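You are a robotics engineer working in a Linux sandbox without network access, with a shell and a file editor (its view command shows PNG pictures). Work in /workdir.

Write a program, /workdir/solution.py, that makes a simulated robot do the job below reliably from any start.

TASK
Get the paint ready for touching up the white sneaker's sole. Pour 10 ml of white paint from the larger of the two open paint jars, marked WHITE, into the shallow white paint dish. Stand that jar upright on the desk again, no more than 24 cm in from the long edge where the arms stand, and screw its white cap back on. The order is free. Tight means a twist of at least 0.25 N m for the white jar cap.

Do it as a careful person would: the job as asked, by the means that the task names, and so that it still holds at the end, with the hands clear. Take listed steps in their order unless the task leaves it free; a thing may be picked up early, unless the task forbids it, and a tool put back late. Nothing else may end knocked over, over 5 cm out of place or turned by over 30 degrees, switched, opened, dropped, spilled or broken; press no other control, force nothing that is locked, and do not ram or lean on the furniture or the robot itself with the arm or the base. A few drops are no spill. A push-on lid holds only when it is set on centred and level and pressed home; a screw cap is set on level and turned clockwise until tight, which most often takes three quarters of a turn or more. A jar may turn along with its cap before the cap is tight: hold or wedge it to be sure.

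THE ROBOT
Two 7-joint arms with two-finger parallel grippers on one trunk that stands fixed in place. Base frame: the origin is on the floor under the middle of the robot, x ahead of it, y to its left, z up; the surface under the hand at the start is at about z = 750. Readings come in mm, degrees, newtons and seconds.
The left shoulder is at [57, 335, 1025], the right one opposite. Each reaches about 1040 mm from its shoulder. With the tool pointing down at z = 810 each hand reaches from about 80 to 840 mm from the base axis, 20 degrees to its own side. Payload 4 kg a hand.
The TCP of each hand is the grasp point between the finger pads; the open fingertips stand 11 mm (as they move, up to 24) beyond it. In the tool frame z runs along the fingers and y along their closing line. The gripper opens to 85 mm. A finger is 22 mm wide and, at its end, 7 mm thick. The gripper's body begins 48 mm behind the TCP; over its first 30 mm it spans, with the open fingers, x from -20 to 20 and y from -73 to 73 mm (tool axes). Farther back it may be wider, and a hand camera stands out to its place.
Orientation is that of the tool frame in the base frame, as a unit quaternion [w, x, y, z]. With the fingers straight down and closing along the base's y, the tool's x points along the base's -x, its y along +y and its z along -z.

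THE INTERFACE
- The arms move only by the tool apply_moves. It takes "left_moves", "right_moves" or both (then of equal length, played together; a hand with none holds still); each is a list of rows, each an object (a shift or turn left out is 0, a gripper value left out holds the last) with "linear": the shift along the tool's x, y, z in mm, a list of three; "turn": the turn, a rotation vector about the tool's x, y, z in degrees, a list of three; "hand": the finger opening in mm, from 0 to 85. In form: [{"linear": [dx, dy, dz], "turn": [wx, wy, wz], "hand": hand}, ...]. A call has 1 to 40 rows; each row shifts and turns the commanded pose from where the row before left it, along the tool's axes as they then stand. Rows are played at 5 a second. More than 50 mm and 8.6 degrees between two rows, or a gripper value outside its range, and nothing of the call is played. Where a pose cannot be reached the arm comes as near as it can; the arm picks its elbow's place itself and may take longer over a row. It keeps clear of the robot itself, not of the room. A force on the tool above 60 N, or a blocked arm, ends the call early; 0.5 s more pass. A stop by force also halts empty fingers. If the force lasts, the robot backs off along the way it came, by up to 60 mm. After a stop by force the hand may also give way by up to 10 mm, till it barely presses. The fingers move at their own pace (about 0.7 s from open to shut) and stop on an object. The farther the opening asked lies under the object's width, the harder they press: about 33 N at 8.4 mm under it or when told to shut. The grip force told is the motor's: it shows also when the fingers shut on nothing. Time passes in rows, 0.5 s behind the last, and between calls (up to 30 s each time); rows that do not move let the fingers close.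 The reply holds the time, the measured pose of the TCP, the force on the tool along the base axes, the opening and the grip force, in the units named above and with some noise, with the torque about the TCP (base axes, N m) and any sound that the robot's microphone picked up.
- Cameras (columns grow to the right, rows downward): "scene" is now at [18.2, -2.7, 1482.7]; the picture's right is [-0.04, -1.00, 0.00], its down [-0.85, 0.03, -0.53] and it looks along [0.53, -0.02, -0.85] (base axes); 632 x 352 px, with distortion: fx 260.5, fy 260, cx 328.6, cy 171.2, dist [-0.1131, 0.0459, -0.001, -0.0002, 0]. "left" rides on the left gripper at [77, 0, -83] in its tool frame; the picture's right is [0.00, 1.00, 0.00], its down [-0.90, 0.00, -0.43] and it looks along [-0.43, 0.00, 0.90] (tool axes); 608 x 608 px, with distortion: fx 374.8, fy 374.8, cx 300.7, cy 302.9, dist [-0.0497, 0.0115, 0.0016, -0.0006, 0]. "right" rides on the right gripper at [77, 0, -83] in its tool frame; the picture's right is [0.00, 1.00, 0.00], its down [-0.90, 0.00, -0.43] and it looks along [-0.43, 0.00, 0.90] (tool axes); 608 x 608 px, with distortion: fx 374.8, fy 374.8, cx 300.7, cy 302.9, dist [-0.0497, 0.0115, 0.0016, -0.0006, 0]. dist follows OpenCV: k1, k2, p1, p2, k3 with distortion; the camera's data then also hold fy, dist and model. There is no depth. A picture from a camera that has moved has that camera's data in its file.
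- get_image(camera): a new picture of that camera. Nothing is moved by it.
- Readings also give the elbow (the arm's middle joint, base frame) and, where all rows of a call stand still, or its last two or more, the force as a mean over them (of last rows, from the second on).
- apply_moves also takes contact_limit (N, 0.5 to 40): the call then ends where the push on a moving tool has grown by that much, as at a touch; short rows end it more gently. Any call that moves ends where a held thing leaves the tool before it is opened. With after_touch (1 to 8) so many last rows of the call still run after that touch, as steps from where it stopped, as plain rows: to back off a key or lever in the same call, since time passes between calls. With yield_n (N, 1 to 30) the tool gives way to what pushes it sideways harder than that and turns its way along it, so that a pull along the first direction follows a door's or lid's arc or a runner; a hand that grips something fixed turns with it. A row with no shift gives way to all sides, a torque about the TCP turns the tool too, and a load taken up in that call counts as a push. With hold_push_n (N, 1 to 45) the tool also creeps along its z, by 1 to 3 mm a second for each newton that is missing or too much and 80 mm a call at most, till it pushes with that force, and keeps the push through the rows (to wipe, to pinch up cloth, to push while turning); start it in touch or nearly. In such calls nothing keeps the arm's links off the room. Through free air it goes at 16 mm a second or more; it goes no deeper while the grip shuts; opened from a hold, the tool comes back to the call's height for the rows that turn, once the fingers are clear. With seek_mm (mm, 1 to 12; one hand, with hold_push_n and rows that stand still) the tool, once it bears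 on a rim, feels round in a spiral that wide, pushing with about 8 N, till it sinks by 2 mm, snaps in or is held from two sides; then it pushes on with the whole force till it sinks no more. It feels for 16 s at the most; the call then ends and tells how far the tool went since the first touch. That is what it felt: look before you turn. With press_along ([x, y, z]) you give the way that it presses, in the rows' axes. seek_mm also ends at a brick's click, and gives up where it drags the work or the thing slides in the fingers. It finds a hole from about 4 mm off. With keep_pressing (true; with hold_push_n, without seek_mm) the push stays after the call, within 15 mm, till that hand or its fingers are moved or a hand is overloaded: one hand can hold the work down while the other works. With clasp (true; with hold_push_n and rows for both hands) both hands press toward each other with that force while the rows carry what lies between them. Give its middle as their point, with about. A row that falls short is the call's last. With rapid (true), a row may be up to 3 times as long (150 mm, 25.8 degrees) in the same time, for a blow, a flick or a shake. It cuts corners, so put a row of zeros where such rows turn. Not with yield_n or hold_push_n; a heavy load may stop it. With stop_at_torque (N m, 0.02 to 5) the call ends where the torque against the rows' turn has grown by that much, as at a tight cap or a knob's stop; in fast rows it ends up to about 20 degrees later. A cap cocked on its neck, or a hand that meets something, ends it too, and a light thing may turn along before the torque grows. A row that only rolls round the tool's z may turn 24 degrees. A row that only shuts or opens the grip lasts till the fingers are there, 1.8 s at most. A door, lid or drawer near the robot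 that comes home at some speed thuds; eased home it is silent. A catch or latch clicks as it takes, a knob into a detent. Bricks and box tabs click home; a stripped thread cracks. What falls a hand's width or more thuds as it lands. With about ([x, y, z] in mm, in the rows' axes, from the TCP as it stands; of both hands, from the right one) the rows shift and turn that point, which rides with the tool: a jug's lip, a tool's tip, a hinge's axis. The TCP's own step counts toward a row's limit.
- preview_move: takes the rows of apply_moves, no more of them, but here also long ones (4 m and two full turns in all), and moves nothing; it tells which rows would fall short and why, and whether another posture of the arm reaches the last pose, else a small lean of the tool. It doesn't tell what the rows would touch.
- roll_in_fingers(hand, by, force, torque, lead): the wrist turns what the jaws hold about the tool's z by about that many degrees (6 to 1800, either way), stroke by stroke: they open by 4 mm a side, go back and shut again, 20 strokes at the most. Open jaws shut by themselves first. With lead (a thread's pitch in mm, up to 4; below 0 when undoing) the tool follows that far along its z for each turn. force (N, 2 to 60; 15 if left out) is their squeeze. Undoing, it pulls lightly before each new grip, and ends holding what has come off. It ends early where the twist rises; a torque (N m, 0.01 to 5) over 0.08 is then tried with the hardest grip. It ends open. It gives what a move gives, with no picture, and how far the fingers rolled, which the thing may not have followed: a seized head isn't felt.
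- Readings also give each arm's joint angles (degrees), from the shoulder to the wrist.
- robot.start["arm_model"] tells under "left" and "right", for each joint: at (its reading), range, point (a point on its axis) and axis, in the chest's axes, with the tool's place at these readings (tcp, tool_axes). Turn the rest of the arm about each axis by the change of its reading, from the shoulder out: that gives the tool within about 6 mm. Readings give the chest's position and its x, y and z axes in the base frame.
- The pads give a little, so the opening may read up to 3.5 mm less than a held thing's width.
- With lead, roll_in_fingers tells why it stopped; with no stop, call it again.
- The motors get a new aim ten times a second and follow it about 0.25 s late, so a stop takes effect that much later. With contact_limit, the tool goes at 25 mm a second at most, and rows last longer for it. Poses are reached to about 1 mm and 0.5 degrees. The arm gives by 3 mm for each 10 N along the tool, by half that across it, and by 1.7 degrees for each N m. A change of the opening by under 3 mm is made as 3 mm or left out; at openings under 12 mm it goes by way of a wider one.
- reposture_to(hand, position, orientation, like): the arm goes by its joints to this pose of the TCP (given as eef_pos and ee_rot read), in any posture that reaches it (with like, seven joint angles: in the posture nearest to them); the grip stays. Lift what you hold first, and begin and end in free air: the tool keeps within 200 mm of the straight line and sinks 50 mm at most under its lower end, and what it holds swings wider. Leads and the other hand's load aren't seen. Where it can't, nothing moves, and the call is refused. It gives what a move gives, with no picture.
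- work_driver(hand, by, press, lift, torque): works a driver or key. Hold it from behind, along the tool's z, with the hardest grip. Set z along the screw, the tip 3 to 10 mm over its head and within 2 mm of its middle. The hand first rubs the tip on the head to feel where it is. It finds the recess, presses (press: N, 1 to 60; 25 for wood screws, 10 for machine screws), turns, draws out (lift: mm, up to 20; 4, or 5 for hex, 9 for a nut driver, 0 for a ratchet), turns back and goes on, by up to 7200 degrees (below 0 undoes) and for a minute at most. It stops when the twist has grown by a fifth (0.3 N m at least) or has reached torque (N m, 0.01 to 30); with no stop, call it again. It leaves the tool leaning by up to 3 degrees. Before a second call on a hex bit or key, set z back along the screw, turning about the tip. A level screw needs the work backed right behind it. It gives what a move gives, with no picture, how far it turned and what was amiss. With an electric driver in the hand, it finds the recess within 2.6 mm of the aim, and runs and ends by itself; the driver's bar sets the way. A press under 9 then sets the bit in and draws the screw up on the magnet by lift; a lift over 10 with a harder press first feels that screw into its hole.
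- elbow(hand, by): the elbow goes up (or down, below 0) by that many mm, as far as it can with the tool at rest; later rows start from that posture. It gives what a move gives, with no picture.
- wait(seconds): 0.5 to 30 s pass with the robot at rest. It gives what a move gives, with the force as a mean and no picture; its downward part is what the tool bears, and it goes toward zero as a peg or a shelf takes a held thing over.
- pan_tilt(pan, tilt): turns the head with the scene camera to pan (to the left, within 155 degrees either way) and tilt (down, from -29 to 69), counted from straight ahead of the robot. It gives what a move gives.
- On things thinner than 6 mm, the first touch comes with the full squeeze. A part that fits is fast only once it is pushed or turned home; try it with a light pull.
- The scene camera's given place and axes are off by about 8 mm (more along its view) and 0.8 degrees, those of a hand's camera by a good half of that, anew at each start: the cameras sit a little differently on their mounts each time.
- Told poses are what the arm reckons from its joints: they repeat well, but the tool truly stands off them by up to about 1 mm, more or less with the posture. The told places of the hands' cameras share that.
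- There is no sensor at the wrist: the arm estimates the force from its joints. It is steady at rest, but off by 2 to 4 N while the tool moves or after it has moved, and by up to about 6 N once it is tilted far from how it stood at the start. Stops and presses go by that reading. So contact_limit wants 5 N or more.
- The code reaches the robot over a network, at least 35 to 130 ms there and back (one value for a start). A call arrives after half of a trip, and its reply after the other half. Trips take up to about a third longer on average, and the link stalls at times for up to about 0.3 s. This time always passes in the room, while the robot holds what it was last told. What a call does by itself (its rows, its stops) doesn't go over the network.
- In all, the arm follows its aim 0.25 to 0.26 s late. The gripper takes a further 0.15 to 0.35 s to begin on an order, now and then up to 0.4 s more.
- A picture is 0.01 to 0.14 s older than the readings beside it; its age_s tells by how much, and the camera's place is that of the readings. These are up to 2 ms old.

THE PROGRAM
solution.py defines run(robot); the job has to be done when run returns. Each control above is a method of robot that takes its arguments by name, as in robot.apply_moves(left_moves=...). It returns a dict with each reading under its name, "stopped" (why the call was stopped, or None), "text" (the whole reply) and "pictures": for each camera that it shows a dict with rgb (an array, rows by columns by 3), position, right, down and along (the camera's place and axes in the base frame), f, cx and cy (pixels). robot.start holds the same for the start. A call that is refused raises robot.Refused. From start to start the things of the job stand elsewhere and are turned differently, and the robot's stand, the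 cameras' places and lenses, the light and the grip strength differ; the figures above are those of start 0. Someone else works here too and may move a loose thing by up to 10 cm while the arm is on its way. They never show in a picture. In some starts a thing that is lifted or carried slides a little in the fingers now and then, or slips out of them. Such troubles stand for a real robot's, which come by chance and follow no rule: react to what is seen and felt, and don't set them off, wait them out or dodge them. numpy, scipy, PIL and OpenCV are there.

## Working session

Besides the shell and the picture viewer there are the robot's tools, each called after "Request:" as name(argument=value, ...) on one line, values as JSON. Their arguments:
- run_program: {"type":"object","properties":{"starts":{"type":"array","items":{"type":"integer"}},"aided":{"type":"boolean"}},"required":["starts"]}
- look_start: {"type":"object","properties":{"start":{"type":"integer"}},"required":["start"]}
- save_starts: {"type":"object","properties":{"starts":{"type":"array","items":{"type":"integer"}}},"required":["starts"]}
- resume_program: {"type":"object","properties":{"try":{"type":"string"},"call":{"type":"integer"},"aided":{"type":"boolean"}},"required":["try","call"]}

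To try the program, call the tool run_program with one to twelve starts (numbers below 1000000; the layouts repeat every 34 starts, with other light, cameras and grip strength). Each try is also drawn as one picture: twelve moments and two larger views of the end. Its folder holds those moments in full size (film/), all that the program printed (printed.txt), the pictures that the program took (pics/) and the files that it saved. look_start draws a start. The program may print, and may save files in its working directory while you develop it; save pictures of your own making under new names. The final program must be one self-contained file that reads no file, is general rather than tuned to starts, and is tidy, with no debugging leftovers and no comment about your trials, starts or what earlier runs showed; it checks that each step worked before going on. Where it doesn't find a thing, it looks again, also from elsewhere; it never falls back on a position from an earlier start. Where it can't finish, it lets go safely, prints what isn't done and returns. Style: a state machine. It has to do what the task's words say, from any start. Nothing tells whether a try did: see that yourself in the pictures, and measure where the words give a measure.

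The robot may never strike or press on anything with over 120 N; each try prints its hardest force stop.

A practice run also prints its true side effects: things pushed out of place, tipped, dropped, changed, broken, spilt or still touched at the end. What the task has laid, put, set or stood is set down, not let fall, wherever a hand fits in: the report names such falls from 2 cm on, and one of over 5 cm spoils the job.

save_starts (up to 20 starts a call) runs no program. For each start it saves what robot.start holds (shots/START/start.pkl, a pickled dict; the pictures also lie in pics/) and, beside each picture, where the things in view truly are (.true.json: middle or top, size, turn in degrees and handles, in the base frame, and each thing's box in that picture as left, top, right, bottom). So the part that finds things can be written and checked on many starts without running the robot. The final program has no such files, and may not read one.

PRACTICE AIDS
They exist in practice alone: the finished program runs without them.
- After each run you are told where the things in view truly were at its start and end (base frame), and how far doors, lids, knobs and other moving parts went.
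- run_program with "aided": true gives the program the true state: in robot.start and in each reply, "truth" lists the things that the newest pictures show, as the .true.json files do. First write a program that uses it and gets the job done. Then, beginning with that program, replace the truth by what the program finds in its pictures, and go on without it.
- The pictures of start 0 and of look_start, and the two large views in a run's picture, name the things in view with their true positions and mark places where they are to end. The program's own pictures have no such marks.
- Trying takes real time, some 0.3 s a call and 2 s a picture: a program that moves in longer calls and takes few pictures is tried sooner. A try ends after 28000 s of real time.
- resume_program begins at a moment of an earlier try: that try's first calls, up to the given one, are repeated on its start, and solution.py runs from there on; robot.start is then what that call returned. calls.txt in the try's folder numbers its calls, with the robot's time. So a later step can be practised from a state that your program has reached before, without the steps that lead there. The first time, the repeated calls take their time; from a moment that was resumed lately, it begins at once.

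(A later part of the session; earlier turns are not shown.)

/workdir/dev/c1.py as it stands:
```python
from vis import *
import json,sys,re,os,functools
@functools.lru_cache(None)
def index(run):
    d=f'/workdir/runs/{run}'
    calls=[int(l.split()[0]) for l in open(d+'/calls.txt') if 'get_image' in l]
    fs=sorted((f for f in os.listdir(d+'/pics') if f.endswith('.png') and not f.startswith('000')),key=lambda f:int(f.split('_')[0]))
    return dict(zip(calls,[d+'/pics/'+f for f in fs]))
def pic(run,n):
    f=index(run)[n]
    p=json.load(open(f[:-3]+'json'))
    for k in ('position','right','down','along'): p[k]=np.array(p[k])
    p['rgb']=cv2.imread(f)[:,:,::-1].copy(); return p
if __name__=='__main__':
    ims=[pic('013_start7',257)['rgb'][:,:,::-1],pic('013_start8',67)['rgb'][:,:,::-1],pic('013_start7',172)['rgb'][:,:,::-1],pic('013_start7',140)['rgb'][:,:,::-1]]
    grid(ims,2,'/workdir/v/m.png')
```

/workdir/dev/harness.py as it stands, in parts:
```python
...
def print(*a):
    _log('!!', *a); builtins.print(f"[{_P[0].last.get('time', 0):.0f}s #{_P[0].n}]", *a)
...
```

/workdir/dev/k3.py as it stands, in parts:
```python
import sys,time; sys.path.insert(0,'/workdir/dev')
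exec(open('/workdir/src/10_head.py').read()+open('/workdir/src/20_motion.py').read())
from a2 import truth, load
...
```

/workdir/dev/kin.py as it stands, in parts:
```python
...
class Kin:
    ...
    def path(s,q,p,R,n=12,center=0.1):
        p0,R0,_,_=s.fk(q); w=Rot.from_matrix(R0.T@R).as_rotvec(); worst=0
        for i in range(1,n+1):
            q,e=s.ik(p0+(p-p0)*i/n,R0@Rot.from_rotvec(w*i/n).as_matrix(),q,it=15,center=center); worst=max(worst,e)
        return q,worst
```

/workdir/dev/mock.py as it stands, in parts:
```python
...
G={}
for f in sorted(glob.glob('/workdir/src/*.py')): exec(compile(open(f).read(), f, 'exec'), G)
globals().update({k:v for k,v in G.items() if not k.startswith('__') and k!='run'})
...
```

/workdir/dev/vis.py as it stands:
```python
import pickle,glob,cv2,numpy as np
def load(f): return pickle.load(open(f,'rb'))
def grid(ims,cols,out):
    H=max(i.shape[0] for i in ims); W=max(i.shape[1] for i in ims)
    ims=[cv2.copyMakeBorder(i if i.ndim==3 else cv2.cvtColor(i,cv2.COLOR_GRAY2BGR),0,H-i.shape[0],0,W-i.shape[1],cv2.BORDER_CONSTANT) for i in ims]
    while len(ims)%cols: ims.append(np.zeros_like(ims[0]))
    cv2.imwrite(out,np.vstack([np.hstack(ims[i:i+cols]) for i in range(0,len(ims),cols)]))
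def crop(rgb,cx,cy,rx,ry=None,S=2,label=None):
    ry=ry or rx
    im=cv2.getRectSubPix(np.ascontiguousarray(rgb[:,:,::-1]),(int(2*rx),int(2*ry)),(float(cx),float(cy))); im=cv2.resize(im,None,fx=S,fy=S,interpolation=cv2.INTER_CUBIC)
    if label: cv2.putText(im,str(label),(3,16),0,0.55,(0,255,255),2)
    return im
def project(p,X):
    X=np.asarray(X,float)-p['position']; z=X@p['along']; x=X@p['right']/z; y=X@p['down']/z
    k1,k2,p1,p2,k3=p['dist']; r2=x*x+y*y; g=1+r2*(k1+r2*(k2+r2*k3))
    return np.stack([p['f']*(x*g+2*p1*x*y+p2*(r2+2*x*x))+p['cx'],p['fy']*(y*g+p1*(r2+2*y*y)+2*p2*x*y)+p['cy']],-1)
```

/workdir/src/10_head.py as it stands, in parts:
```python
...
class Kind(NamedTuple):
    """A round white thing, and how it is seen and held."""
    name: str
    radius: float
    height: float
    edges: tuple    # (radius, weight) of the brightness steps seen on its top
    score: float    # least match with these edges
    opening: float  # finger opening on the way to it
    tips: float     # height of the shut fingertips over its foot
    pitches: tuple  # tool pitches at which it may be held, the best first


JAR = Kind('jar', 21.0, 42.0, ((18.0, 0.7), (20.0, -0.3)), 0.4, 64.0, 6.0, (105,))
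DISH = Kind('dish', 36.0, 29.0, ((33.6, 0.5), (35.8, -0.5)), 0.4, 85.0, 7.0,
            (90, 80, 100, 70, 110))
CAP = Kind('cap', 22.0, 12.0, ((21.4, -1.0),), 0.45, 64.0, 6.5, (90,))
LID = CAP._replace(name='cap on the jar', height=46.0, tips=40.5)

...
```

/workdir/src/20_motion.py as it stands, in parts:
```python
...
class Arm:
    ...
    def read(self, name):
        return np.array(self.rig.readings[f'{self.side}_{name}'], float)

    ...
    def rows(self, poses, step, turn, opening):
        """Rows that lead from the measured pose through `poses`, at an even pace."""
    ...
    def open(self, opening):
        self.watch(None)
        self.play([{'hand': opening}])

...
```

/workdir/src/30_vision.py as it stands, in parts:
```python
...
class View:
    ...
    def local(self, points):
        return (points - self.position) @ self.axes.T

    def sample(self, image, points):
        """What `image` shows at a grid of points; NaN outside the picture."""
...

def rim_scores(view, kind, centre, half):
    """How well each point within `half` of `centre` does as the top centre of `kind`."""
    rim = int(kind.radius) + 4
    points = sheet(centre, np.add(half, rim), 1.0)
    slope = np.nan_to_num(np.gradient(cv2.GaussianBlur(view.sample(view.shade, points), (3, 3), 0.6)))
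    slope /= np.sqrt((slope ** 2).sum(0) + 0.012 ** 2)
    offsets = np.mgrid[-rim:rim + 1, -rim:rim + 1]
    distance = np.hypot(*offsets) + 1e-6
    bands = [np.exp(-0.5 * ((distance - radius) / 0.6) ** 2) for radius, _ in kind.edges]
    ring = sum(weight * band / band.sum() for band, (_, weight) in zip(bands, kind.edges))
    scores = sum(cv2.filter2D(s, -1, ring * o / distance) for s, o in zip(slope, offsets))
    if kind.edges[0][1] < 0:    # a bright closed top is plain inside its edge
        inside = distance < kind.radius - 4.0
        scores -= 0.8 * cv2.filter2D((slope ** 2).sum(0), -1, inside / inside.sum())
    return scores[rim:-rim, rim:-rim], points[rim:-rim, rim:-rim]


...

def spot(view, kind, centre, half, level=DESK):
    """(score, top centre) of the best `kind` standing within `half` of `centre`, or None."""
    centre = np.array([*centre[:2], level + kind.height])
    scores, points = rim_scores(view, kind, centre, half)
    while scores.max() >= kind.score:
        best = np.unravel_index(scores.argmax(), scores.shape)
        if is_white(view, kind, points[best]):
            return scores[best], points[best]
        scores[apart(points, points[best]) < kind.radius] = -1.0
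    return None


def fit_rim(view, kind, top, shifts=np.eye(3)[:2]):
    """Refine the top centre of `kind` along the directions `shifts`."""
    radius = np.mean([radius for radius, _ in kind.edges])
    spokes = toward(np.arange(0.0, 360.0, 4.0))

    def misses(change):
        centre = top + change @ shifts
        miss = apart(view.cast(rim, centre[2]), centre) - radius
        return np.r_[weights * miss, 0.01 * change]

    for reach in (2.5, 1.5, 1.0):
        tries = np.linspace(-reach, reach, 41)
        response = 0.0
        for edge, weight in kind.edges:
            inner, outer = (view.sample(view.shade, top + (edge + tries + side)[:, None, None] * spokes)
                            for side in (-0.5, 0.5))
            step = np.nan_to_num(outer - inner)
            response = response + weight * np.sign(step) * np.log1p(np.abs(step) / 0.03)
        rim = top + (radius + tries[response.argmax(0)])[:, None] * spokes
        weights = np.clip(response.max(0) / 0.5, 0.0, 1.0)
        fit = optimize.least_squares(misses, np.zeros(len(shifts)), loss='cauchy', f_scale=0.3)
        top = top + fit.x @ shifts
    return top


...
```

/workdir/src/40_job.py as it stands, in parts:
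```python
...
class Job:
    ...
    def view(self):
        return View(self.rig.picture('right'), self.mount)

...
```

View /workdir/v/m.png

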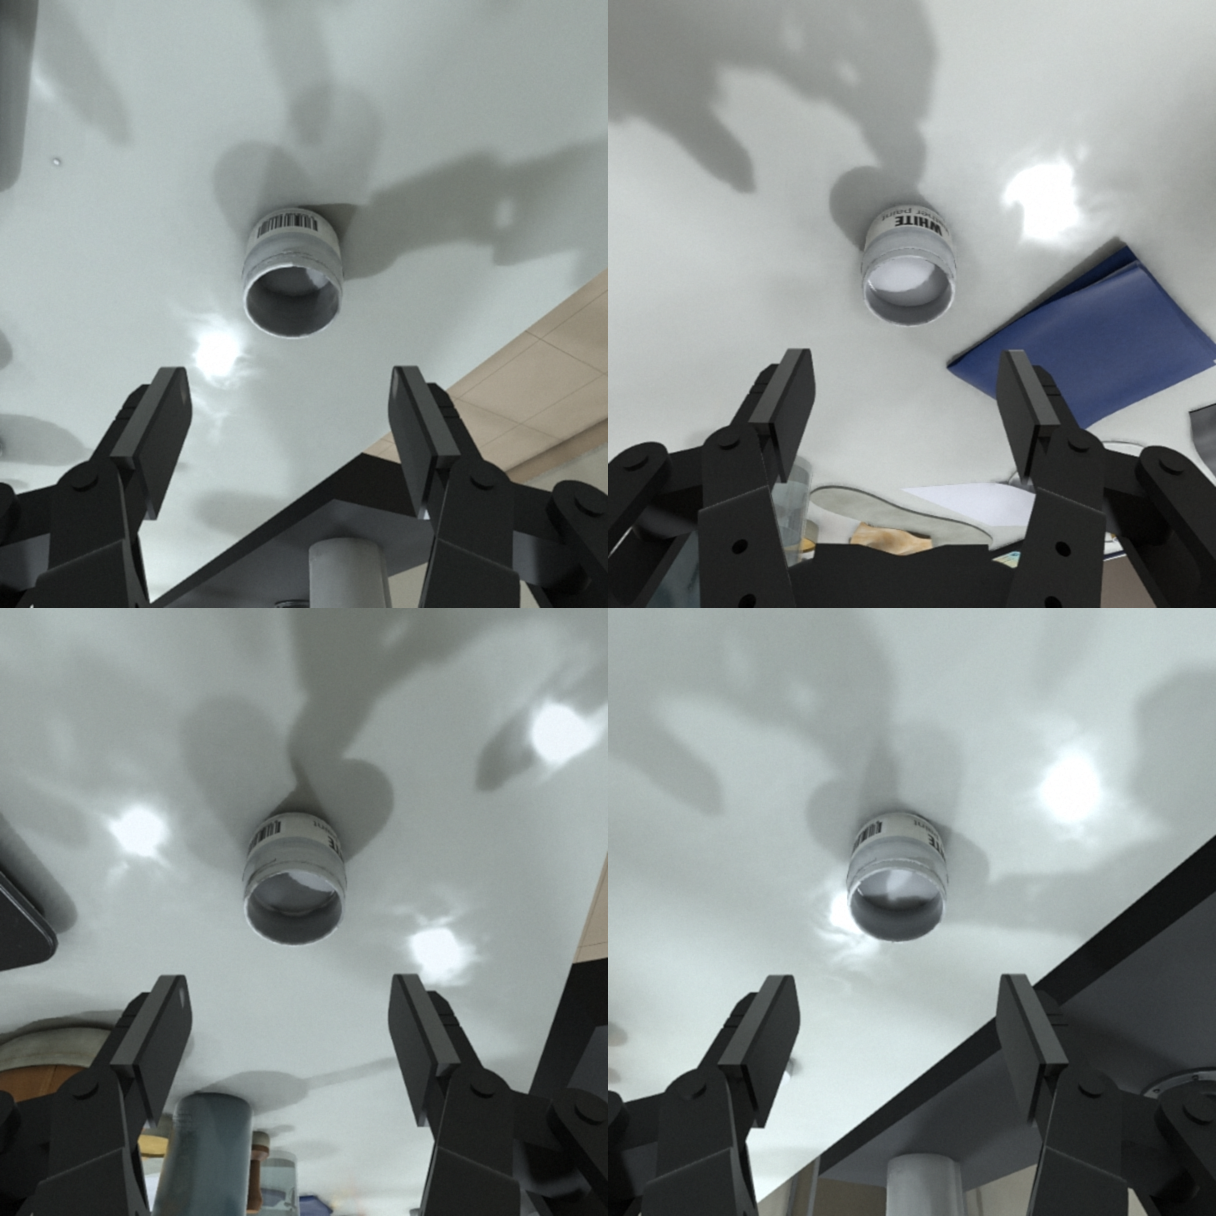

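```bash
cd /workdir; cat > dev/c2.py <<'E'
# labelled set from aided runs
from c1 import *
import ast
def dataset(runs):
    out=[]
    for run in runs:
        mount=None; rows=[]; state=None; prev=None
        for l in open(f'/workdir/runs/{run}/log.txt'):
            if l.startswith('=='): state=l.split()[1]
            if l.startswith('   mount'): mount=np.array(ast.literal_eval(l[9:l.index(']')+1]))
            m=re.match(r'#(\d+) pic (.*)',l)
            if m and m[2].strip(): rows.append((int(m[1]),state,{k:(np.array(c),t) for k,c,t in ast.literal_eval(m[2])}))
        out+=[dict(run=run,n=n,state=s,truth=T,mount=mount) for n,s,T in rows]
    return out
S={}
def src():
    S.clear(); exec(''.join(open(f).read() for f in sorted(glob.glob('/workdir/src/*.py'))),S); return S
if __name__=='__main__':
    src()
    D=dataset([os.path.basename(r) for r in sorted(glob.glob('/workdir/runs/013_*'))])
    ims=[]; seen=set()
    for d in D:
        if 'jar' in d['truth'] and d['truth']['jar'][1]<2 and abs(d['truth']['jar'][0][2]-771)<2:
            p=pic(d['run'],d['n']); v=S['View'](p,d['mount']); top=d['truth']['jar'][0]+[0,0,21]
            uv=project(p,top); key=(d['run'],tuple(np.round(p['position']/30)),tuple(top))
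            if key in seen or not(30<uv[0]<578 and 30<uv[1]<350): continue
            seen.add(key)
            if 'cap' in d['truth'] and d['truth']['cap'][0][2]>780: continue
            sc,_=S['rim_scores'](v,S['JAR'],top,(2,2))
            im=np.nan_to_num(v.sample(v.rgb,S['sheet'](top,(30,30),0.5)))[:,:,::-1].astype(np.uint8).copy()
            cv2.putText(im,f"{d['run'][9:]} {sc.max():.2f}",(2,12),0,0.45,(0,0,255),1); ims.append((sc.max(),im))
    ims.sort(key=lambda x:x[0]); print(len(ims))
    grid([i for _,i in ims[::max(1,len(ims)//66)]][:66],11,'/workdir/v/m.png')
E
cd dev; python3 c2.py
```

```text
58
```

View /workdir/v/m.png

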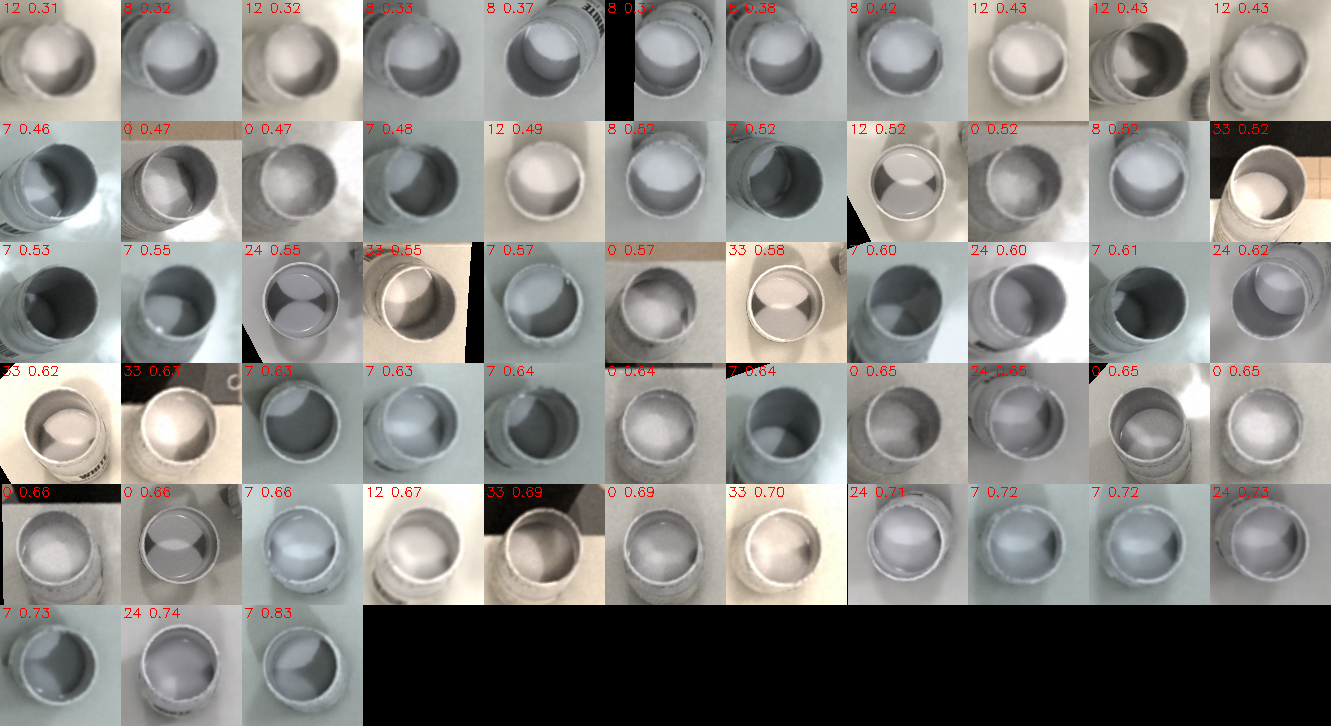

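```bash
cd /workdir; cat > dev/c3.py <<'E'
from c2 import *
src()
sheet,View,apart=S['sheet'],S['View'],S['apart']
D=dataset([os.path.basename(r) for r in sorted(glob.glob('/workdir/runs/013_*'))])
def feats(v,kind,centre,half,rr):
    rim=int(kind.radius)+5
    pts=sheet(centre,np.add(half,rim),1.0)
    im=v.sample(v.shade,pts)
    off=np.mgrid[-rim:rim+1,-rim:rim+1]; d=np.hypot(*off)+1e-6; n=off/d
    def band(r,s=0.6):
        b=np.exp(-0.5*((d-r)/s)**2); return b/b.sum()
    F=lambda a,k: cv2.filter2D(a.astype(np.float32),-1,k)[rim:-rim,rim:-rim]
    g=np.nan_to_num(np.gradient(cv2.GaussianBlur(im,(3,3),0.6))); g=g/np.sqrt((g**2).sum(0)+0.012**2)
    out={}
    ring=sum(w*band(r) for r,w in kind.edges)
    out['step']=F(g[0],ring*n[0])+F(g[1],ring*n[1])
    c2,s2=n[0]**2-n[1]**2,2*n[0]*n[1]
    b=band(rr,1.2)
    out['orient']=F(g[0]**2-g[1]**2,b*c2)+F(2*g[0]*g[1],b*s2)
    for sig,eps in ((0.8,0.008),(0.8,0.02),(1.1,0.008)):
        sm=cv2.GaussianBlur(im,(7,7),sig)
        a=np.nan_to_num(cv2.Sobel(sm,-1,0,2,ksize=3)/4); c=np.nan_to_num(cv2.Sobel(sm,-1,2,0,ksize=3)/4); m=np.nan_to_num(cv2.Sobel(sm,-1,1,1,ksize=3)/4)
        N=np.sqrt(a*a+c*c+2*m*m+eps**2); b=band(rr,0.5)
        out[f'ridge{sig}/{eps}']=-(F((a-c)/N,b*c2)+F(2*m/N,b*s2))
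    out['r+o']=(out['ridge0.8/0.008']+out['orient'])/2
    out['r+s']=(out['ridge0.8/0.008']+out['step'])/2
    out['all']=(out['ridge0.8/0.008']+out['step']+out['orient'])/3
    return out,pts[rim:-rim,rim:-rim]
if __name__=='__main__':
  for name,rr,dz in (('jar',19.1,21),('dish',34.7,15)):
    kind=S[name.upper()]
    tr={};fa={};seen=set();loc={}
    for d in D:
        if d['state'] not in('survey',): continue
        p=pic(d['run'],d['n']); 
        key=(d['run'],tuple(np.round(p['position']/10)),str(d['truth']))
        if key in seen: continue
        seen.add(key)
        v=View(p,d['mount']); mid=np.array([p['position'][0],p['position'][1]+70,750+kind.height])
        t=d['truth'].get(name); 
        if t is not None and abs(t[0][2]+dz-mid[2]-18)<3: mid[2]+=18
        o,pts=feats(v,kind,mid,(160,105),rr)
        dist=apart(pts,t[0]) if t is not None else np.full(pts.shape[:2],99.)
        cov=name=='jar' and 'cap' in d['truth'] and d['truth']['cap'][0][2]>780
        for k,s in o.items():
            if dist.min()<1 and not cov and abs(t[0][1]-mid[1])<100: tr.setdefault(k,[]).append(s[dist<4].max())
            s=np.where(dist>12,s,-1); fa.setdefault(k,[]).append(s.max()); loc.setdefault(k,[]).append((round(float(s.max()),2),d['run'][9:],d['n'],pts.reshape(-1,3)[s.argmax()][:2].round().tolist()))
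    print(name,len(tr['step']),len(fa['step']))
    for k in tr: print(f'{k:16s} true',np.percentile(tr[k],[0,10,50]).round(2),'false',np.percentile(fa[k],[50,90,100]).round(2),sorted(loc[k])[-3:])
E
cd dev; time python3 c3.py
```

```text
jar 46 344
step             true [0.31 0.36 0.64] false [0.33 0.37 0.43] [(0.41, '8', 138, [522.0, -393.0]), (0.42, '0', 154, [532.0, 264.0]), (0.43, '7', 274, [478.0, 212.0])]
orient           true [0.62 0.65 0.72] false [0.52 0.84 0.88] [(0.87, '8', 130, [335.0, 127.0]), (0.87, '8', 181, [330.0, 132.0]), (0.88, '0', 34, [381.0, 162.0])]
ridge0.8/0.008   true [0.6  0.79 0.87] false [0.48 0.61 0.81] [(0.81, '12', 108, [534.0, 96.0]), (0.81, '12', 235, [535.0, 96.0]), (0.81, '12', 316, [534.0, 95.0])]
ridge0.8/0.02    true [0.56 0.74 0.83] false [0.38 0.51 0.63] [(0.62, '12', 262, [535.0, 96.0]), (0.62, '12', 316, [534.0, 95.0]), (0.63, '12', 235, [535.0, 96.0])]
ridge1.1/0.008   true [0.6  0.81 0.9 ] false [0.49 0.64 0.81] [(0.78, '12', 235, [535.0, 96.0]), (0.78, '12', 262, [535.0, 96.0]), (0.81, '0', 36, [537.0, 197.0])]
r+o              true [0.65 0.7  0.75] false [0.43 0.55 0.73] [(0.72, '12', 262, [535.0, 96.0]), (0.72, '12', 316, [534.0, 95.0]), (0.73, '12', 235, [535.0, 96.0])]
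r+s              true [0.48 0.56 0.76] false [0.37 0.45 0.5 ] [(0.49, '24', 367, [481.0, -401.0]), (0.5, '12', 227, [538.0, -405.0]), (0.5, '24', 34, [485.0, 96.0])]
all              true [0.55 0.59 0.71] false [0.35 0.46 0.5 ] [(0.49, '12', 262, [535.0, 96.0]), (0.5, '12', 235, [535.0, 96.0]), (0.5, '12', 316, [534.0, 95.0])]
dish 48 344
step             true [0.59 0.61 0.73] false [0.16 0.22 0.35] [(0.35, '0', 72, [605.0, -672.0]), (0.35, '12', 96, [605.0, -773.0]), (0.35, '12', 200, [605.0, -773.0])]
orient           true [0.79 0.82 0.85] false [0.43 0.67 0.81] [(0.8, '7', 42, [547.0, -710.0]), (0.8, '7', 98, [549.0, -712.0]), (0.81, '7', 71, [547.0, -707.0])]
ridge0.8/0.008   true [0.89 0.94 0.95] false [0.37 0.56 0.8 ] [(0.79, '12', 256, [558.0, -305.0]), (0.79, '7', 104, [508.0, -252.0]), (0.8, '12', 71, [558.0, -305.0])]
ridge0.8/0.02    true [0.8  0.86 0.9 ] false [0.3  0.45 0.72] [(0.69, '0', 189, [559.0, -215.0]), (0.7, '0', 44, [560.0, -215.0]), (0.72, '0', 257, [559.0, -215.0])]
ridge1.1/0.008   true [0.89 0.92 0.94] false [0.38 0.57 0.78] [(0.75, '7', 104, [508.0, -252.0]), (0.76, '0', 44, [560.0, -215.0]), (0.78, '0', 257, [559.0, -215.0])]
r+o              true [0.82 0.83 0.87] false [0.35 0.54 0.8 ] [(0.78, '7', 104, [508.0, -252.0]), (0.79, '12', 229, [558.0, -304.0]), (0.8, '12', 71, [558.0, -305.0])]
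r+s              true [0.75 0.78 0.83] false [0.25 0.35 0.51] [(0.49, '0', 189, [559.0, -215.0]), (0.5, '12', 96, [605.0, -773.0]), (0.51, '0', 257, [559.0, -215.0])]
all              true [0.74 0.76 0.81] false [0.25 0.39 0.58] [(0.57, '12', 256, [558.0, -305.0]), (0.57, '12', 322, [558.0, -305.0]), (0.58, '12', 71, [558.0, -305.0])]
real	1m5.501s
user	1m5.174s
sys	0m0.520s
```

```bash
cd /workdir; cat > dev/c4.py <<'E'
from c3 import *
ims=[]
for run,n,c,z in [('12',235,(535,96),792),('0',36,(537,197),792),('24',34,(485,96),792),('12',227,(538,-405),792),('24',367,(481,-401),792),('7',274,(478,212),792),('8',138,(522,-393),792),('0',154,(532,264),792),('12',71,(558,-305),779),('7',104,(508,-252),779),('0',44,(560,-215),779),('12',96,(605,-773),797)]:
    d=[d for d in D if d['run']=='013_start'+run and d['n']==n][0]
    v=View(pic(d['run'],n),d['mount']); top=np.array([*c,z],float)
    im=np.nan_to_num(v.sample(v.rgb,sheet(top,(55,55),0.5)))[:,:,::-1].astype(np.uint8).copy()
    cv2.putText(im,f"{run} {n} {S['is_white'](v,S['JAR' if z==792 else 'DISH'],top)}",(2,12),0,0.45,(0,0,255),1); ims.append(im)
grid(ims,6,'/workdir/v/m.png')
E
cd dev; python3 c4.py
```

```text
(no output)
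```

View /workdir/v/m.png

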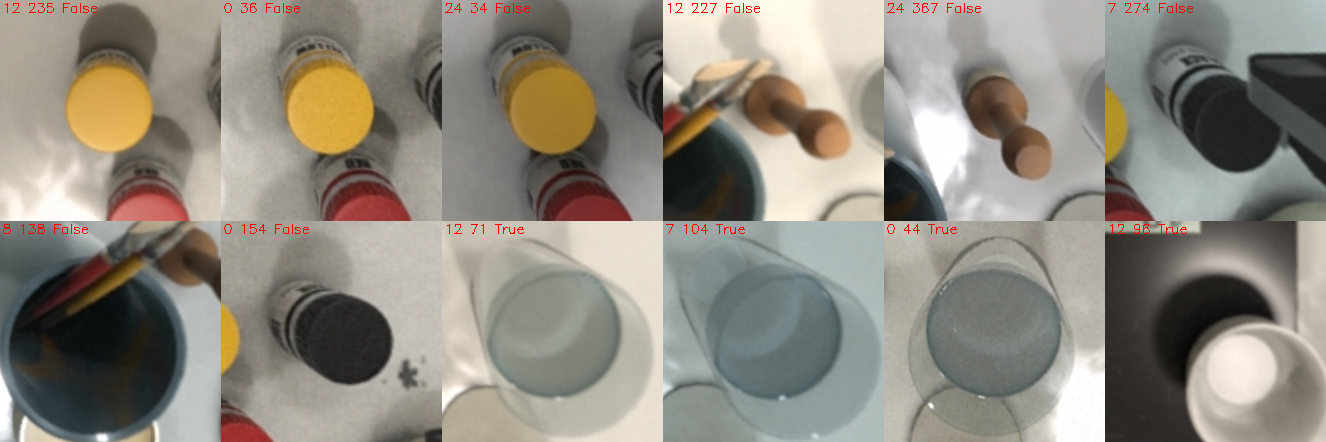

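```bash
cd /workdir; python3 - <<'E'
import re
p='src/10_head.py'; s=open(p).read()
s=s.replace('''    score: float    # least match with these edges
''','''    ridge: float    # how much a thin bright rim between these steps counts
    score: float    # least match with edges and rim
''')
s=s.replace("((18.0, 0.7), (20.0, -0.3)), 0.4, 64.0","((18.0, 0.7), (20.0, -0.3)), 0.7, 0.5, 64.0")
s=s.replace("((33.6, 0.5), (35.8, -0.5)), 0.4, 85.0","((33.6, 0.5), (35.8, -0.5)), 0.4, 0.5, 85.0")
s=s.replace("((21.4, -1.0),), 0.45, 64.0","((21.4, -1.0),), 0.0, 0.45, 64.0")
open(p,'w').write(s)
p='src/30_vision.py'; s=open(p).read()
a=s.index('def rim_scores'); b=s.index('def spot(')
s=s[:a]+'''def softened(field, floor):
    """Vectors along the first axis, cut to about unit length unless fainter than `floor`."""
    field = np.nan_to_num(field)
    return field / np.sqrt((field ** 2).sum(0) + floor ** 2)


def rim_scores(view, kind, centre, half):
    """How well each point within `half` of `centre` does as the top centre of `kind`."""
    margin = int(kind.radius) + 4
    points = sheet(centre, np.add(half, margin), 1.0)
    offsets = np.mgrid[-margin:margin + 1, -margin:margin + 1]
    distance = np.hypot(*offsets) + 1e-6
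    x, y = offsets / distance

    def ring(radius):
        band = np.exp(-0.5 * ((distance - radius) / 0.6) ** 2)
        return band / band.sum()

    def match(field, pattern):
        return sum(cv2.filter2D(part, -1, kernel) for part, kernel in zip(field, pattern))

    shade = cv2.GaussianBlur(view.sample(view.shade, points), (3, 3), 0.6)
    slope = softened(np.gradient(shade), 0.012)
    steps = sum(weight * ring(radius) for radius, weight in kind.edges)
    scores = match(slope, (steps * x, steps * y))
    if kind.ridge:
        xx, xy, yy = (cv2.Sobel(shade, -1, n, 2 - n) / 4 for n in range(3))
        xx, xy, yy = softened([xx, np.sqrt(2) * xy, yy], 0.02)
        crest = ring(kind.rim)
        bend = match((yy - xx, -np.sqrt(2) * xy), (crest * (x * x - y * y), crest * 2 * x * y))
        scores += kind.ridge * (bend - scores)
    else:       # a closed top is plain inside its edge
        inside = distance < kind.radius - 4.0
        scores -= 0.8 * cv2.filter2D((slope ** 2).sum(0), -1, inside / inside.sum())
    return scores[margin:-margin, margin:-margin], points[margin:-margin, margin:-margin]


def is_white(view, kind, top):
    """Whether the thing at `top` has a bright rim and the colour of the desk around it."""
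    circle = toward(np.arange(0.0, 360.0, 10.0))[None]
    inner, rim, around = (np.log(np.nanmedian(view.sample(view.rgb, points), (0, 1)) + 10.0)
                          for points in (sheet(top, (0.7 * kind.radius,) * 2, 2.0),
                                         top + (kind.radius - 2.0) * circle,
                                         sheet(top, (90, 90), 9.0)))
    return np.ptp(inner - around) < 0.2 and np.mean(rim - around) > -0.7


'''+s[b:]
s=s.replace('''    radius = np.mean([radius for radius, _ in kind.edges])
    spokes''','''    spokes''').replace("centre) - radius","centre) - kind.rim").replace("(radius + tries[response","(kind.rim + tries[response")
open(p,'w').write(s)
p='src/10_head.py'; s=open(p).read()
s=s.replace('''the best first

''','''the best first

    @property
    def rim(self):
        """Radius of the rim's middle."""
        return np.mean([radius for radius, _ in self.edges])

''')
open(p,'w').write(s)
E
cat > dev/c5.py <<'E'
from c2 import *
src()
sheet,View,apart,toward=S['sheet'],S['View'],S['apart'],S['toward']
runs=[os.path.basename(r) for a in sys.argv[1:] for r in sorted(glob.glob(f'/workdir/runs/{a}_*'))]
D=dataset(runs)
def white(view,kind,top):
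    circle = toward(np.arange(0.0, 360.0, 10.0))[None]
    inner, rim, around = (np.log(np.nanmedian(view.sample(view.rgb, points), (0, 1)) + 10.0) for points in (sheet(top, (0.7 * kind.radius,) * 2, 2.0), top + (kind.radius - 2.0) * circle, sheet(top, (90, 90), 9.0)))
    return np.ptp(inner-around),np.mean(rim-around)
R={}
seen=set()
for d in D:
    if d['mount'] is None or d['state']=='find_scale': continue
    p=pic(d['run'],d['n']); key=(d['run'],tuple(np.round(p['position']/10)),tuple(np.round(p['along']*10)),str(d['truth']))
    if key in seen: continue
    seen.add(key); v=View(p,d['mount']); far=p['position'][2]>1020
    for name,dz in (('jar',21),('dish',15),('cap',6)):
        kind=S[name.upper()]; t=d['truth'].get(name); ok=False
        if t is not None and t[1]<2:
            top=t[0]+[0,0,dz]; lev=top[2]-kind.height
            if name=='cap' and abs(top[2]-796)<3: kind=S['LID']; lev=750
            cov=name=='jar' and 'cap' in d['truth'] and d['truth']['cap'][0][2]>780 and apart(d['truth']['cap'][0],top)<30
            uv=project(p,top)
            if min(abs(lev-750),abs(lev-768))<2.5 and not cov:
                top[2]=(750 if lev<760 else 768)+kind.height
                inside=(abs(top[1]-p['position'][1]-70)<100) if far else (150<uv[0]<450 and 60<uv[1]<370 and v.local(top)[2]<200)
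                if inside:
                    sc,pts=S['rim_scores'](v,kind,top,(3,3)); at=pts.reshape(-1,3)[sc.argmax()]
                    R.setdefault((kind.name,'far' if far else 'near'),[]).append((sc.max(),*white(v,kind,at),d['run'],d['n'],d['state']))
        if far:
          for kind in [S[name.upper()]]+([S['LID']] if name=='cap' else []):
            mid=np.array([p['position'][0],p['position'][1]+70,750+kind.height])
            sc,pts=S['rim_scores'](v,kind,mid,(160,105))
            if t is not None: sc[apart(pts,t[0])<15]=-1
            while sc.max()>0.3:
                at=pts.reshape(-1,3)[sc.argmax()]
                if S['is_white'](v,kind,at): R.setdefault((kind.name,'false'),[]).append((sc.max(),*white(v,kind,at),d['run'],d['n'],at[:2].round().tolist())); break
                sc[apart(pts,at)<kind.radius]=-1
for k,r in sorted(R.items()):
    a=np.array([x[:3] for x in r]); r.sort(key=lambda x:x[0])
    if k[1]=='false': print(k,len(r),[(round(float(x[0]),2),x[3][:3]+x[3][9:],*x[4:]) for x in r[::-1][:4]])
    else: print(k,len(r),'score',np.percentile(a[:,0],[0,10,50]).round(2),'ptp',np.percentile(a[:,1],[90,100]).round(2),'rim',np.percentile(a[:,2],[0,10]).round(2),[(round(float(x[0]),2),x[3][:3]+x[3][9:],*x[4:]) for x in r[:3]])
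E
cd dev; time python3 c5.py 013
```

```text
('cap', 'false') 262 [(0.82, '01324', 295, [254.0, -137.0]), (0.82, '01324', 266, [249.0, -136.0]), (0.82, '01324', 363, [253.0, -137.0]), (0.69, '0137', 241, [590.0, -697.0])]
('cap', 'far') 58 score [0.85 0.87 0.96] ptp [0.1  0.14] rim [0.01 0.05] [(0.85, '0130', 40, 'survey'), (0.86, '0130', 84, 'survey'), (0.86, '0130', 36, 'survey')]
('cap', 'near') 22 score [0.52 0.62 0.9 ] ptp [0.13 0.16] rim [0.03 0.06] [(0.52, '0130', 16, 'calibrate'), (0.57, '0138', 16, 'calibrate'), (0.62, '01324', 16, 'calibrate')]
('cap on the jar', 'false') 319 [(0.94, '01333', 203, [296.0, -195.0]), (0.93, '01333', 268, [296.0, -194.0]), (0.93, '01333', 175, [297.0, -194.0]), (0.92, '01324', 295, [262.0, -140.0])]
('cap on the jar', 'far') 5 score [0.85 0.86 0.91] ptp [0.08 0.1 ] rim [0.03 0.05] [(0.85, '0130', 255, 'survey'), (0.87, '0130', 253, 'survey'), (0.91, '01333', 264, 'survey')]
('dish', 'false') 28 [(0.49, '0137', 6, [512.0, -260.0]), (0.44, '0138', 6, [509.0, -260.0]), (0.41, '0130', 257, [559.0, -215.0]), (0.4, '01324', 6, [510.0, -316.0])]
('dish', 'far') 82 score [0.   0.4  0.74] ptp [nan nan] rim [nan nan] [(0.0, '0137', 264, 'survey'), (0.0, '0138', 105, 'survey'), (0.26, '01324', 245, 'survey')]
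('dish', 'near') 30 score [0.04 0.48 0.7 ] ptp [0.06 0.14] rim [-0.08 -0.06] [(0.04, '0137', 38, 'dish_to_scale'), (0.04, '0130', 38, 'dish_to_scale'), (0.46, '01324', 158, 'pour')]
('jar', 'false') 160 [(0.46, '01324', 48, [500.0, 127.0]), (0.46, '01324', 12, [502.0, 127.0]), (0.45, '01324', 291, [500.0, 126.0]), (0.45, '01324', 262, [500.0, 127.0])]
('jar', 'far') 59 score [0.15 0.59 0.72] ptp [0.05 0.1 ] rim [-0.14 -0.09] [(0.15, '0137', 262, 'survey'), (0.17, '0137', 325, 'survey'), (0.51, '01312', 61, 'survey')]
('jar', 'near') 14 score [0.43 0.53 0.66] ptp [0.08 0.16] rim [-0.11 -0.07] [(0.43, '01333', 220, 'fetch_cap'), (0.52, '01312', 271, 'fetch_cap'), (0.56, '01324', 314, 'fetch_cap')]
numpy/lib/_nanfunctions_impl.py:1216: RuntimeWarning: All-NaN slice encountered
  return fnb._ureduce(a, func=_nanmedian, keepdims=keepdims,
/workdir/dev/c5.py:8: RuntimeWarning: All-NaN slice encountered
  inner, rim, around = (np.log(np.nanmedian(view.sample(view.rgb, points), (0, 1)) + 10.0) for points in (sheet(top, (0.7 * kind.radius,) * 2, 2.0), top + (kind.radius - 2.0) * circle, sheet(top, (90, 90), 9.0)))

real	1m2.045s
user	0m59.695s
sys	0m2.284s
```

```bash
cd /workdir; cat > dev/c4.py <<'E'
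from c2 import *
src(); View,sheet=S['View'],S['sheet']
D=dataset([os.path.basename(r) for r in sorted(glob.glob('/workdir/runs/013_*'))])
ims=[]
for run,n,name,dz in [('7',262,'jar',21),('24',245,'dish',15),('33',220,'jar',21),('12',271,'jar',21),('24',158,'dish',15),('0',16,'cap',6),('33',203,'dish',15),('24',295,'dish',15)]:
    d=[d for d in D if d['run']=='013_start'+run and d['n']==n][0]
    p=pic(d['run'],n); top=d['truth'][name][0]+[0,0,dz]
    im=p['rgb'][:,:,::-1].copy(); cv2.circle(im,tuple(project(p,top).astype(int).tolist()),3,(0,0,255),-1)
    im=cv2.resize(im,(380,380),interpolation=cv2.INTER_AREA)
    cv2.putText(im,f"{run} {n}",(2,12),0,0.45,(0,0,255),1); ims.append(im)
grid(ims,4,'/workdir/v/m.png')
E
cd dev; python3 c4.py
```

```text
(no output)
```

View /workdir/v/m.png

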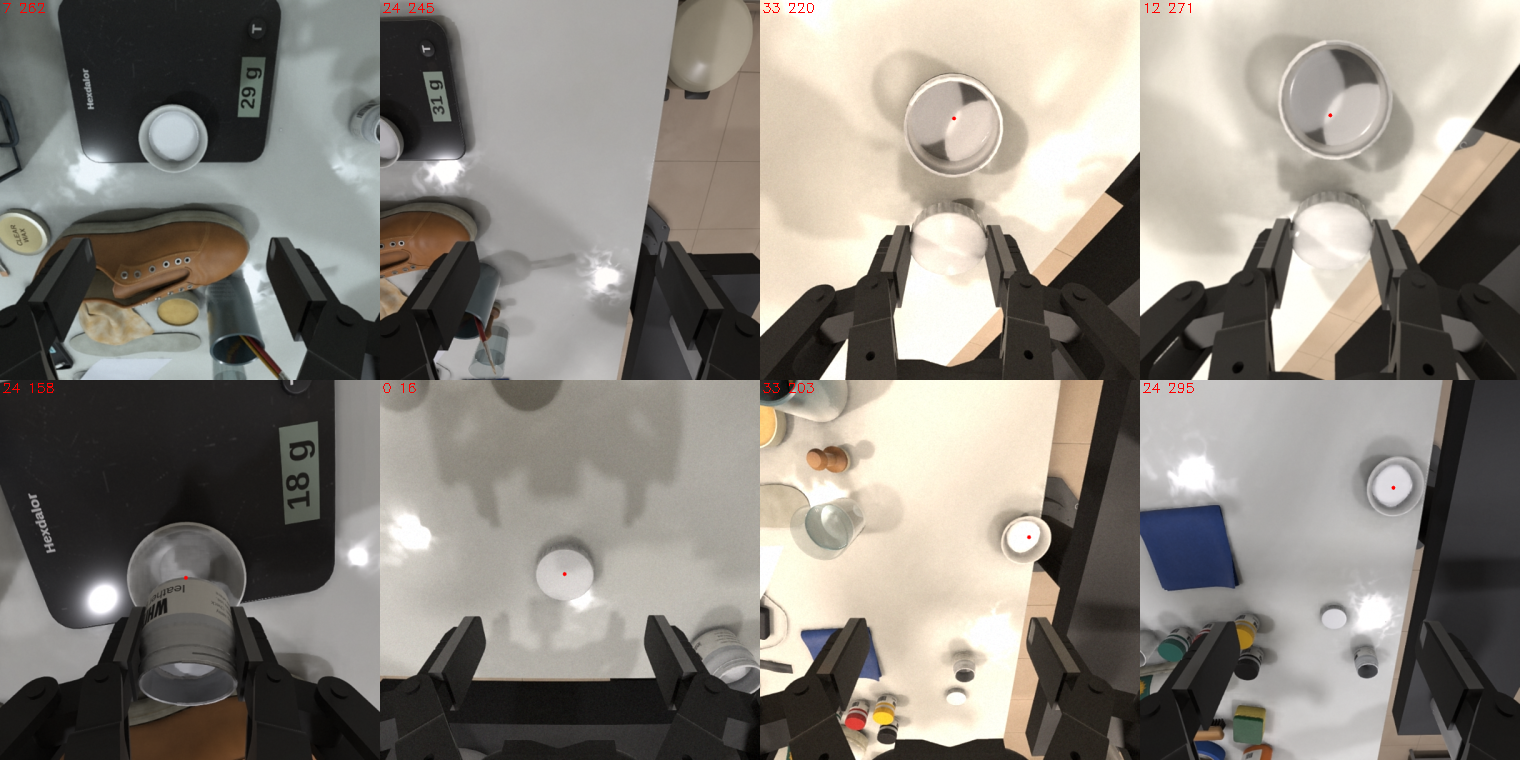

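```bash
cd /workdir; grep "weigh" runs/013_start7/log.txt | awk '{printf "%s:%s ",$2,$3}'; echo; grep -n -B8 -A3 "did not shut" runs/013_start24/log.txt | cut -c1-220; grep -n "== dish\|dish slipped\|sight dish" -A0 runs/013_start12/log.txt; sed -n '/== dish_to_scale/,/== survey/p;/== dish_home/,/== survey/p' runs/013_start12/log.txt | grep -v pic | cut -c1-75
```

```text
22.0:18 24.0:18 26.0:18 28.0:18 30.0:18 22.0:18 32.0:18 36.0:18 40.0:18 44.0:18 48.0:18 52.0:18 56.0:20 56.0:21 56.0:21 60.0:21 64.0:23 64.0:25 64.0:25 66.0:27 66.0:27 67.0:28 67.0:29 67.0:30 22.0:30 
51-#38 pic [('jar', [397.0, -214.0, 771.0], 0), ('dish', [271.0, -41.0, 764.0], 0), ('cap', [330.0, 80.0, 756.0], 0)]
52-   spot dish 0.73
53-   sight dish [270.2, -41.4, 779.0] ('err', [-0.8, -0.4])
54-#39 63.7 r n1 [269.4, -41.5, 817.0] 0.0 90.1 w 85.2 0.0 F [-2.1, -0.1, -1.1] Tz 0.12 J [16, 41, -55, 120, 50, 45, -103] 
55-#40 65.2 r n1 [270.1, -41.8, 818.5] -0.1 90.0 w 85.2 0.0 F [-1.7, -1.6, 0.4] Tz -0.1 J [16, 41, -55, 120, 49, 45, -103] 
56-#41 66.0 r n1 [269.6, -40.9, 817.4] -0.1 90.0 w 85.2 0.0 F [-0.3, -1.2, -0.4] Tz -0.03 J [16, 41, -55, 120, 50, 45, -103] 
57-#42 68.5 r n9 [270.8, -42.0, 772.3] 0.5 90.1 w 85.2 0.0 F [-2.1, -1.1, -2.3] Tz -0.07 J [20, 46, -48, 122, 58, 39, -109] 
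58-#43 70.5 r n1 [271.0, -41.7, 774.0] 0.5 90.0 w 0.0 27.2 F [-0.9, -2.3, 3.4] Tz -0.1 J [20, 46, -49, 122, 58, 40, -109] 
59:!! DISH_TO_SCALE: the right fingers did not shut on the dish
60-== recover 199.8
61-#44 72.6 r n1 [270.9, -41.7, 774.1] 0.5 90.0 w 64.4 0.0 F [-0.5, -1.4, -1.3] Tz 0.0 J [20, 46, -49, 122, 57, 40, -109] 
62-#45 74.5 r n3 [272.0, -42.1, 842.5] 0.5 90.0 w 64.4 0.0 F [-0.5, 1.0, -1.9] Tz -0.15 J [13, 39, -59, 118, 46, 49, -99] 
49:== dish_to_scale 255.5
--
53:   sight dish [487.8, -206.8, 779.0] ('err', [-0.2, 0.2])
--
59:!! DISH_TO_SCALE: the dish slipped in the fingers
--
107:== dish_to_scale 255.5
--
111:   sight dish [380.6, -349.1, 779.0] ('err', [0.6, 0.9])
--
158:   sight dish [637.8, -750.0, 797.0] ('err', [0.8, -1.0])
--
307:== dish_home 255.5
--
311:   sight dish [637.4, -748.6, 797.0] ('err', [0.4, 0.4])
--
320:!! DISH_HOME: the dish slipped in the fingers
--
349:== dish_home 255.5
--
353:   sight dish [487.9, -207.8, 779.0] ('err', [-0.1, 0.2])
--
364:   sight dish [488.5, -205.8, 779.0] ('err', [-0.5, 0.2])
== dish_to_scale 255.5
#37 63.0 r n31 [488.5, -206.5, 840.6] 135.1 110.1 w 85.1 0.2 F [1.8, 0.9, 2
   spot dish 0.78
   sight dish [487.8, -206.8, 779.0] ('err', [-0.2, 0.2])
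#39 63.9 r n1 [487.9, -206.7, 817.0] 135.1 110.0 w 85.1 0.0 F [0.2, 1.4, 1.
#40 66.5 r n10 [488.7, -207.2, 771.7] 134.6 109.8 w 85.1 0.0 F [-0.2, 0.8, 
#41 68.3 r n1 [488.6, -207.1, 772.1] 134.8 109.7 w 70.5 31.9 F [0.2, 1.3, 0
#42 69.5 r n3 [488.3, -207.7, 789.9] 134.8 109.7 w 70.5 32.3 F [-1.4, 1.3, 
#43 73.4 r n20 [345.9, -380.2, 789.8] 26.7 109.5 w 0.8 1.8 F [0.9, 1.5, -0.
!! DISH_TO_SCALE: the dish slipped in the fingers
== recover 255.5
#44 74.5 r n3 [345.9, -380.2, 789.8] 26.5 109.6 w 0.0 24.8 F [0.7, 0.9, -0.
#45 76.3 r n1 [345.9, -380.1, 789.8] 26.5 109.6 w 85.1 0.1 F [0.7, 1.0, -0.
#46 77.6 r n3 [346.0, -380.0, 860.6] 26.5 109.6 w 85.1 0.1 F [2.0, 0.8, 1.3
#47 78.8 r n2 [346.2, -380.2, 949.8] 26.5 109.6 w 85.1 0.0 F [0.3, 0.1, -0.
== survey 255.5
== dish_to_scale 255.5
#80 112.1 r n12 [380.9, -349.9, 842.1] -75.2 80.0 w 85.1 0.1 F [1.6, 1.2, 0
   spot dish 0.76
   sight dish [380.6, -349.1, 779.0] ('err', [0.6, 0.9])
#82 113.8 r n1 [380.4, -347.8, 817.9] -75.2 80.0 w 85.1 0.1 F [-0.3, 2.2, 0
#83 114.5 r n1 [380.0, -349.8, 818.1] -74.7 80.0 w 85.1 0.1 F [-0.1, 1.5, 0
#84 115.3 r n1 [380.8, -348.6, 817.0] -74.7 79.9 w 85.1 0.1 F [-0.4, 0.7, -
#85 117.7 r n9 [381.1, -349.6, 771.7] -75.2 80.0 w 85.1 0.0 F [-1.3, 1.5, -
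#86 119.6 r n1 [381.0, -349.4, 772.8] -75.2 80.0 w 71.2 32.9 F [-1.3, 1.9, 
#87 120.7 r n3 [380.9, -349.3, 790.4] -75.2 80.0 w 71.2 33.4 F [0.2, 2.2, 0
#88 124.1 r n14 [404.3, -751.0, 789.0] -60.4 80.3 w 71.2 32.7 F [1.8, 0.9, 
#89 126.7 r n10 [636.9, -750.0, 809.4] -59.9 79.8 w 71.2 32.3 F [-1.0, 0.9,
#90 129.1 r n9 [637.3, -749.5, 790.7] -59.8 79.7 w 71.2 33.0 F [-1.9, -0.4,
#91 130.3 r n1 [636.7, -749.0, 788.7] -59.8 79.7 w 85.1 0.0 F [-1.9, 2.8, 0
#92 131.6 r n3 [637.3, -749.2, 859.2] -59.8 80.0 w 85.1 0.0 F [-0.3, 0.5, 0
== survey 255.5
== dish_home 255.5
#203 259.7 r n10 [636.7, -749.5, 862.1] -29.9 79.6 w 84.7 0.1 F [0.1, 0.3, 
   spot dish 0.69
   sight dish [637.4, -748.6, 797.0] ('err', [0.4, 0.4])
#205 260.7 r n1 [638.4, -748.4, 834.8] -30.0 80.0 w 84.7 0.1 F [0.8, 2.1, 0
#206 262.3 r n1 [638.4, -748.5, 834.6] -30.0 80.3 w 84.7 0.0 F [-0.7, 0.3, 
#207 263.1 r n1 [637.2, -748.9, 835.9] -30.0 79.5 w 84.7 0.0 F [-0.1, 2.2, 
#208 265.8 r n10 [637.3, -748.6, 789.7] -30.0 80.0 w 84.7 0.1 F [0.7, 2.3, 
#209 267.7 r n1 [637.0, -748.3, 790.4] -30.0 80.0 w 71.6 32.8 F [0.8, 2.3, 
#210 268.9 r n3 [637.3, -748.7, 808.8] -30.0 80.3 w 71.6 32.7 F [0.7, -0.7,
#211 271.4 r n10 [405.0, -747.4, 789.9] -29.9 79.8 w 71.6 33.1 F [0.1, 0.8,
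#212 278.1 r n30 [488.3, -208.0, 788.5] 59.7 79.9 w 70.5 29.9 F [0.4, 1.6, 
!! DISH_HOME: the dish slipped in the fingers
== recover 255.5
#213 279.2 r n3 [487.9, -208.1, 788.6] 59.7 79.9 w 70.5 30.0 F [1.0, 1.6, 1
#214 281.4 r n8 [488.6, -208.1, 772.8] 59.8 80.0 w 70.5 29.8 F [0.3, 2.6, 3
#215 283.0 r n1 [488.5, -208.0, 772.8] 59.7 79.9 w 84.7 0.0 F [0.9, 3.0, -1
#216 284.2 r n3 [487.5, -208.3, 841.4] 59.8 79.8 w 84.7 0.0 F [1.1, 1.0, 0.
#217 284.9 r n1 [487.5, -208.1, 841.0] 59.9 79.8 w 84.7 0.0 F [0.9, 0.6, 0.
#218 286.1 r n3 [487.5, -207.9, 911.5] 59.8 79.8 w 84.7 0.0 F [-0.2, -0.2, 
#219 286.9 r n1 [487.1, -208.0, 949.8] 59.7 79.7 w 84.7 0.0 F [1.2, 1.1, -0
== survey 255.5
== dish_home 255.5
#236 309.6 r n31 [491.1, -206.3, 840.4] 135.1 109.9 w 84.7 0.1 F [-0.5, 0.4
   spot dish 0.76
   sight dish [487.9, -207.8, 779.0] ('err', [-0.1, 0.2])
#238 310.6 r n1 [487.8, -207.7, 816.7] 135.1 109.9 w 84.7 0.0 F [-0.1, 0.3,
#239 313.2 r n10 [488.6, -207.6, 772.0] 135.0 110.0 w 84.7 0.2 F [2.5, 1.3,
#240 315.1 r n1 [488.6, -207.8, 772.3] 135.0 110.2 w 69.9 32.9 F [1.3, 0.7,
#241 316.2 r n3 [488.5, -208.8, 790.2] 135.1 109.9 w 69.9 32.7 F [1.4, 0.2,
#242 317.0 r n1 [487.8, -206.3, 790.1] 135.1 110.0 w 69.9 32.7 F [0.5, 0.1,
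#243 319.2 r n8 [488.5, -206.6, 772.4] 135.1 110.2 w 69.9 32.4 F [-0.8, 1.9
#244 320.4 r n1 [488.4, -206.3, 770.3] 135.1 110.2 w 85.1 0.0 F [-1.0, 1.7,
#245 321.5 r n3 [489.1, -207.2, 841.2] 135.2 109.9 w 85.1 0.0 F [1.6, 0.0, 
   spot dish 0.72
   sight dish [488.5, -205.8, 779.0] ('err', [-0.5, 0.2])
== survey 255.5
```

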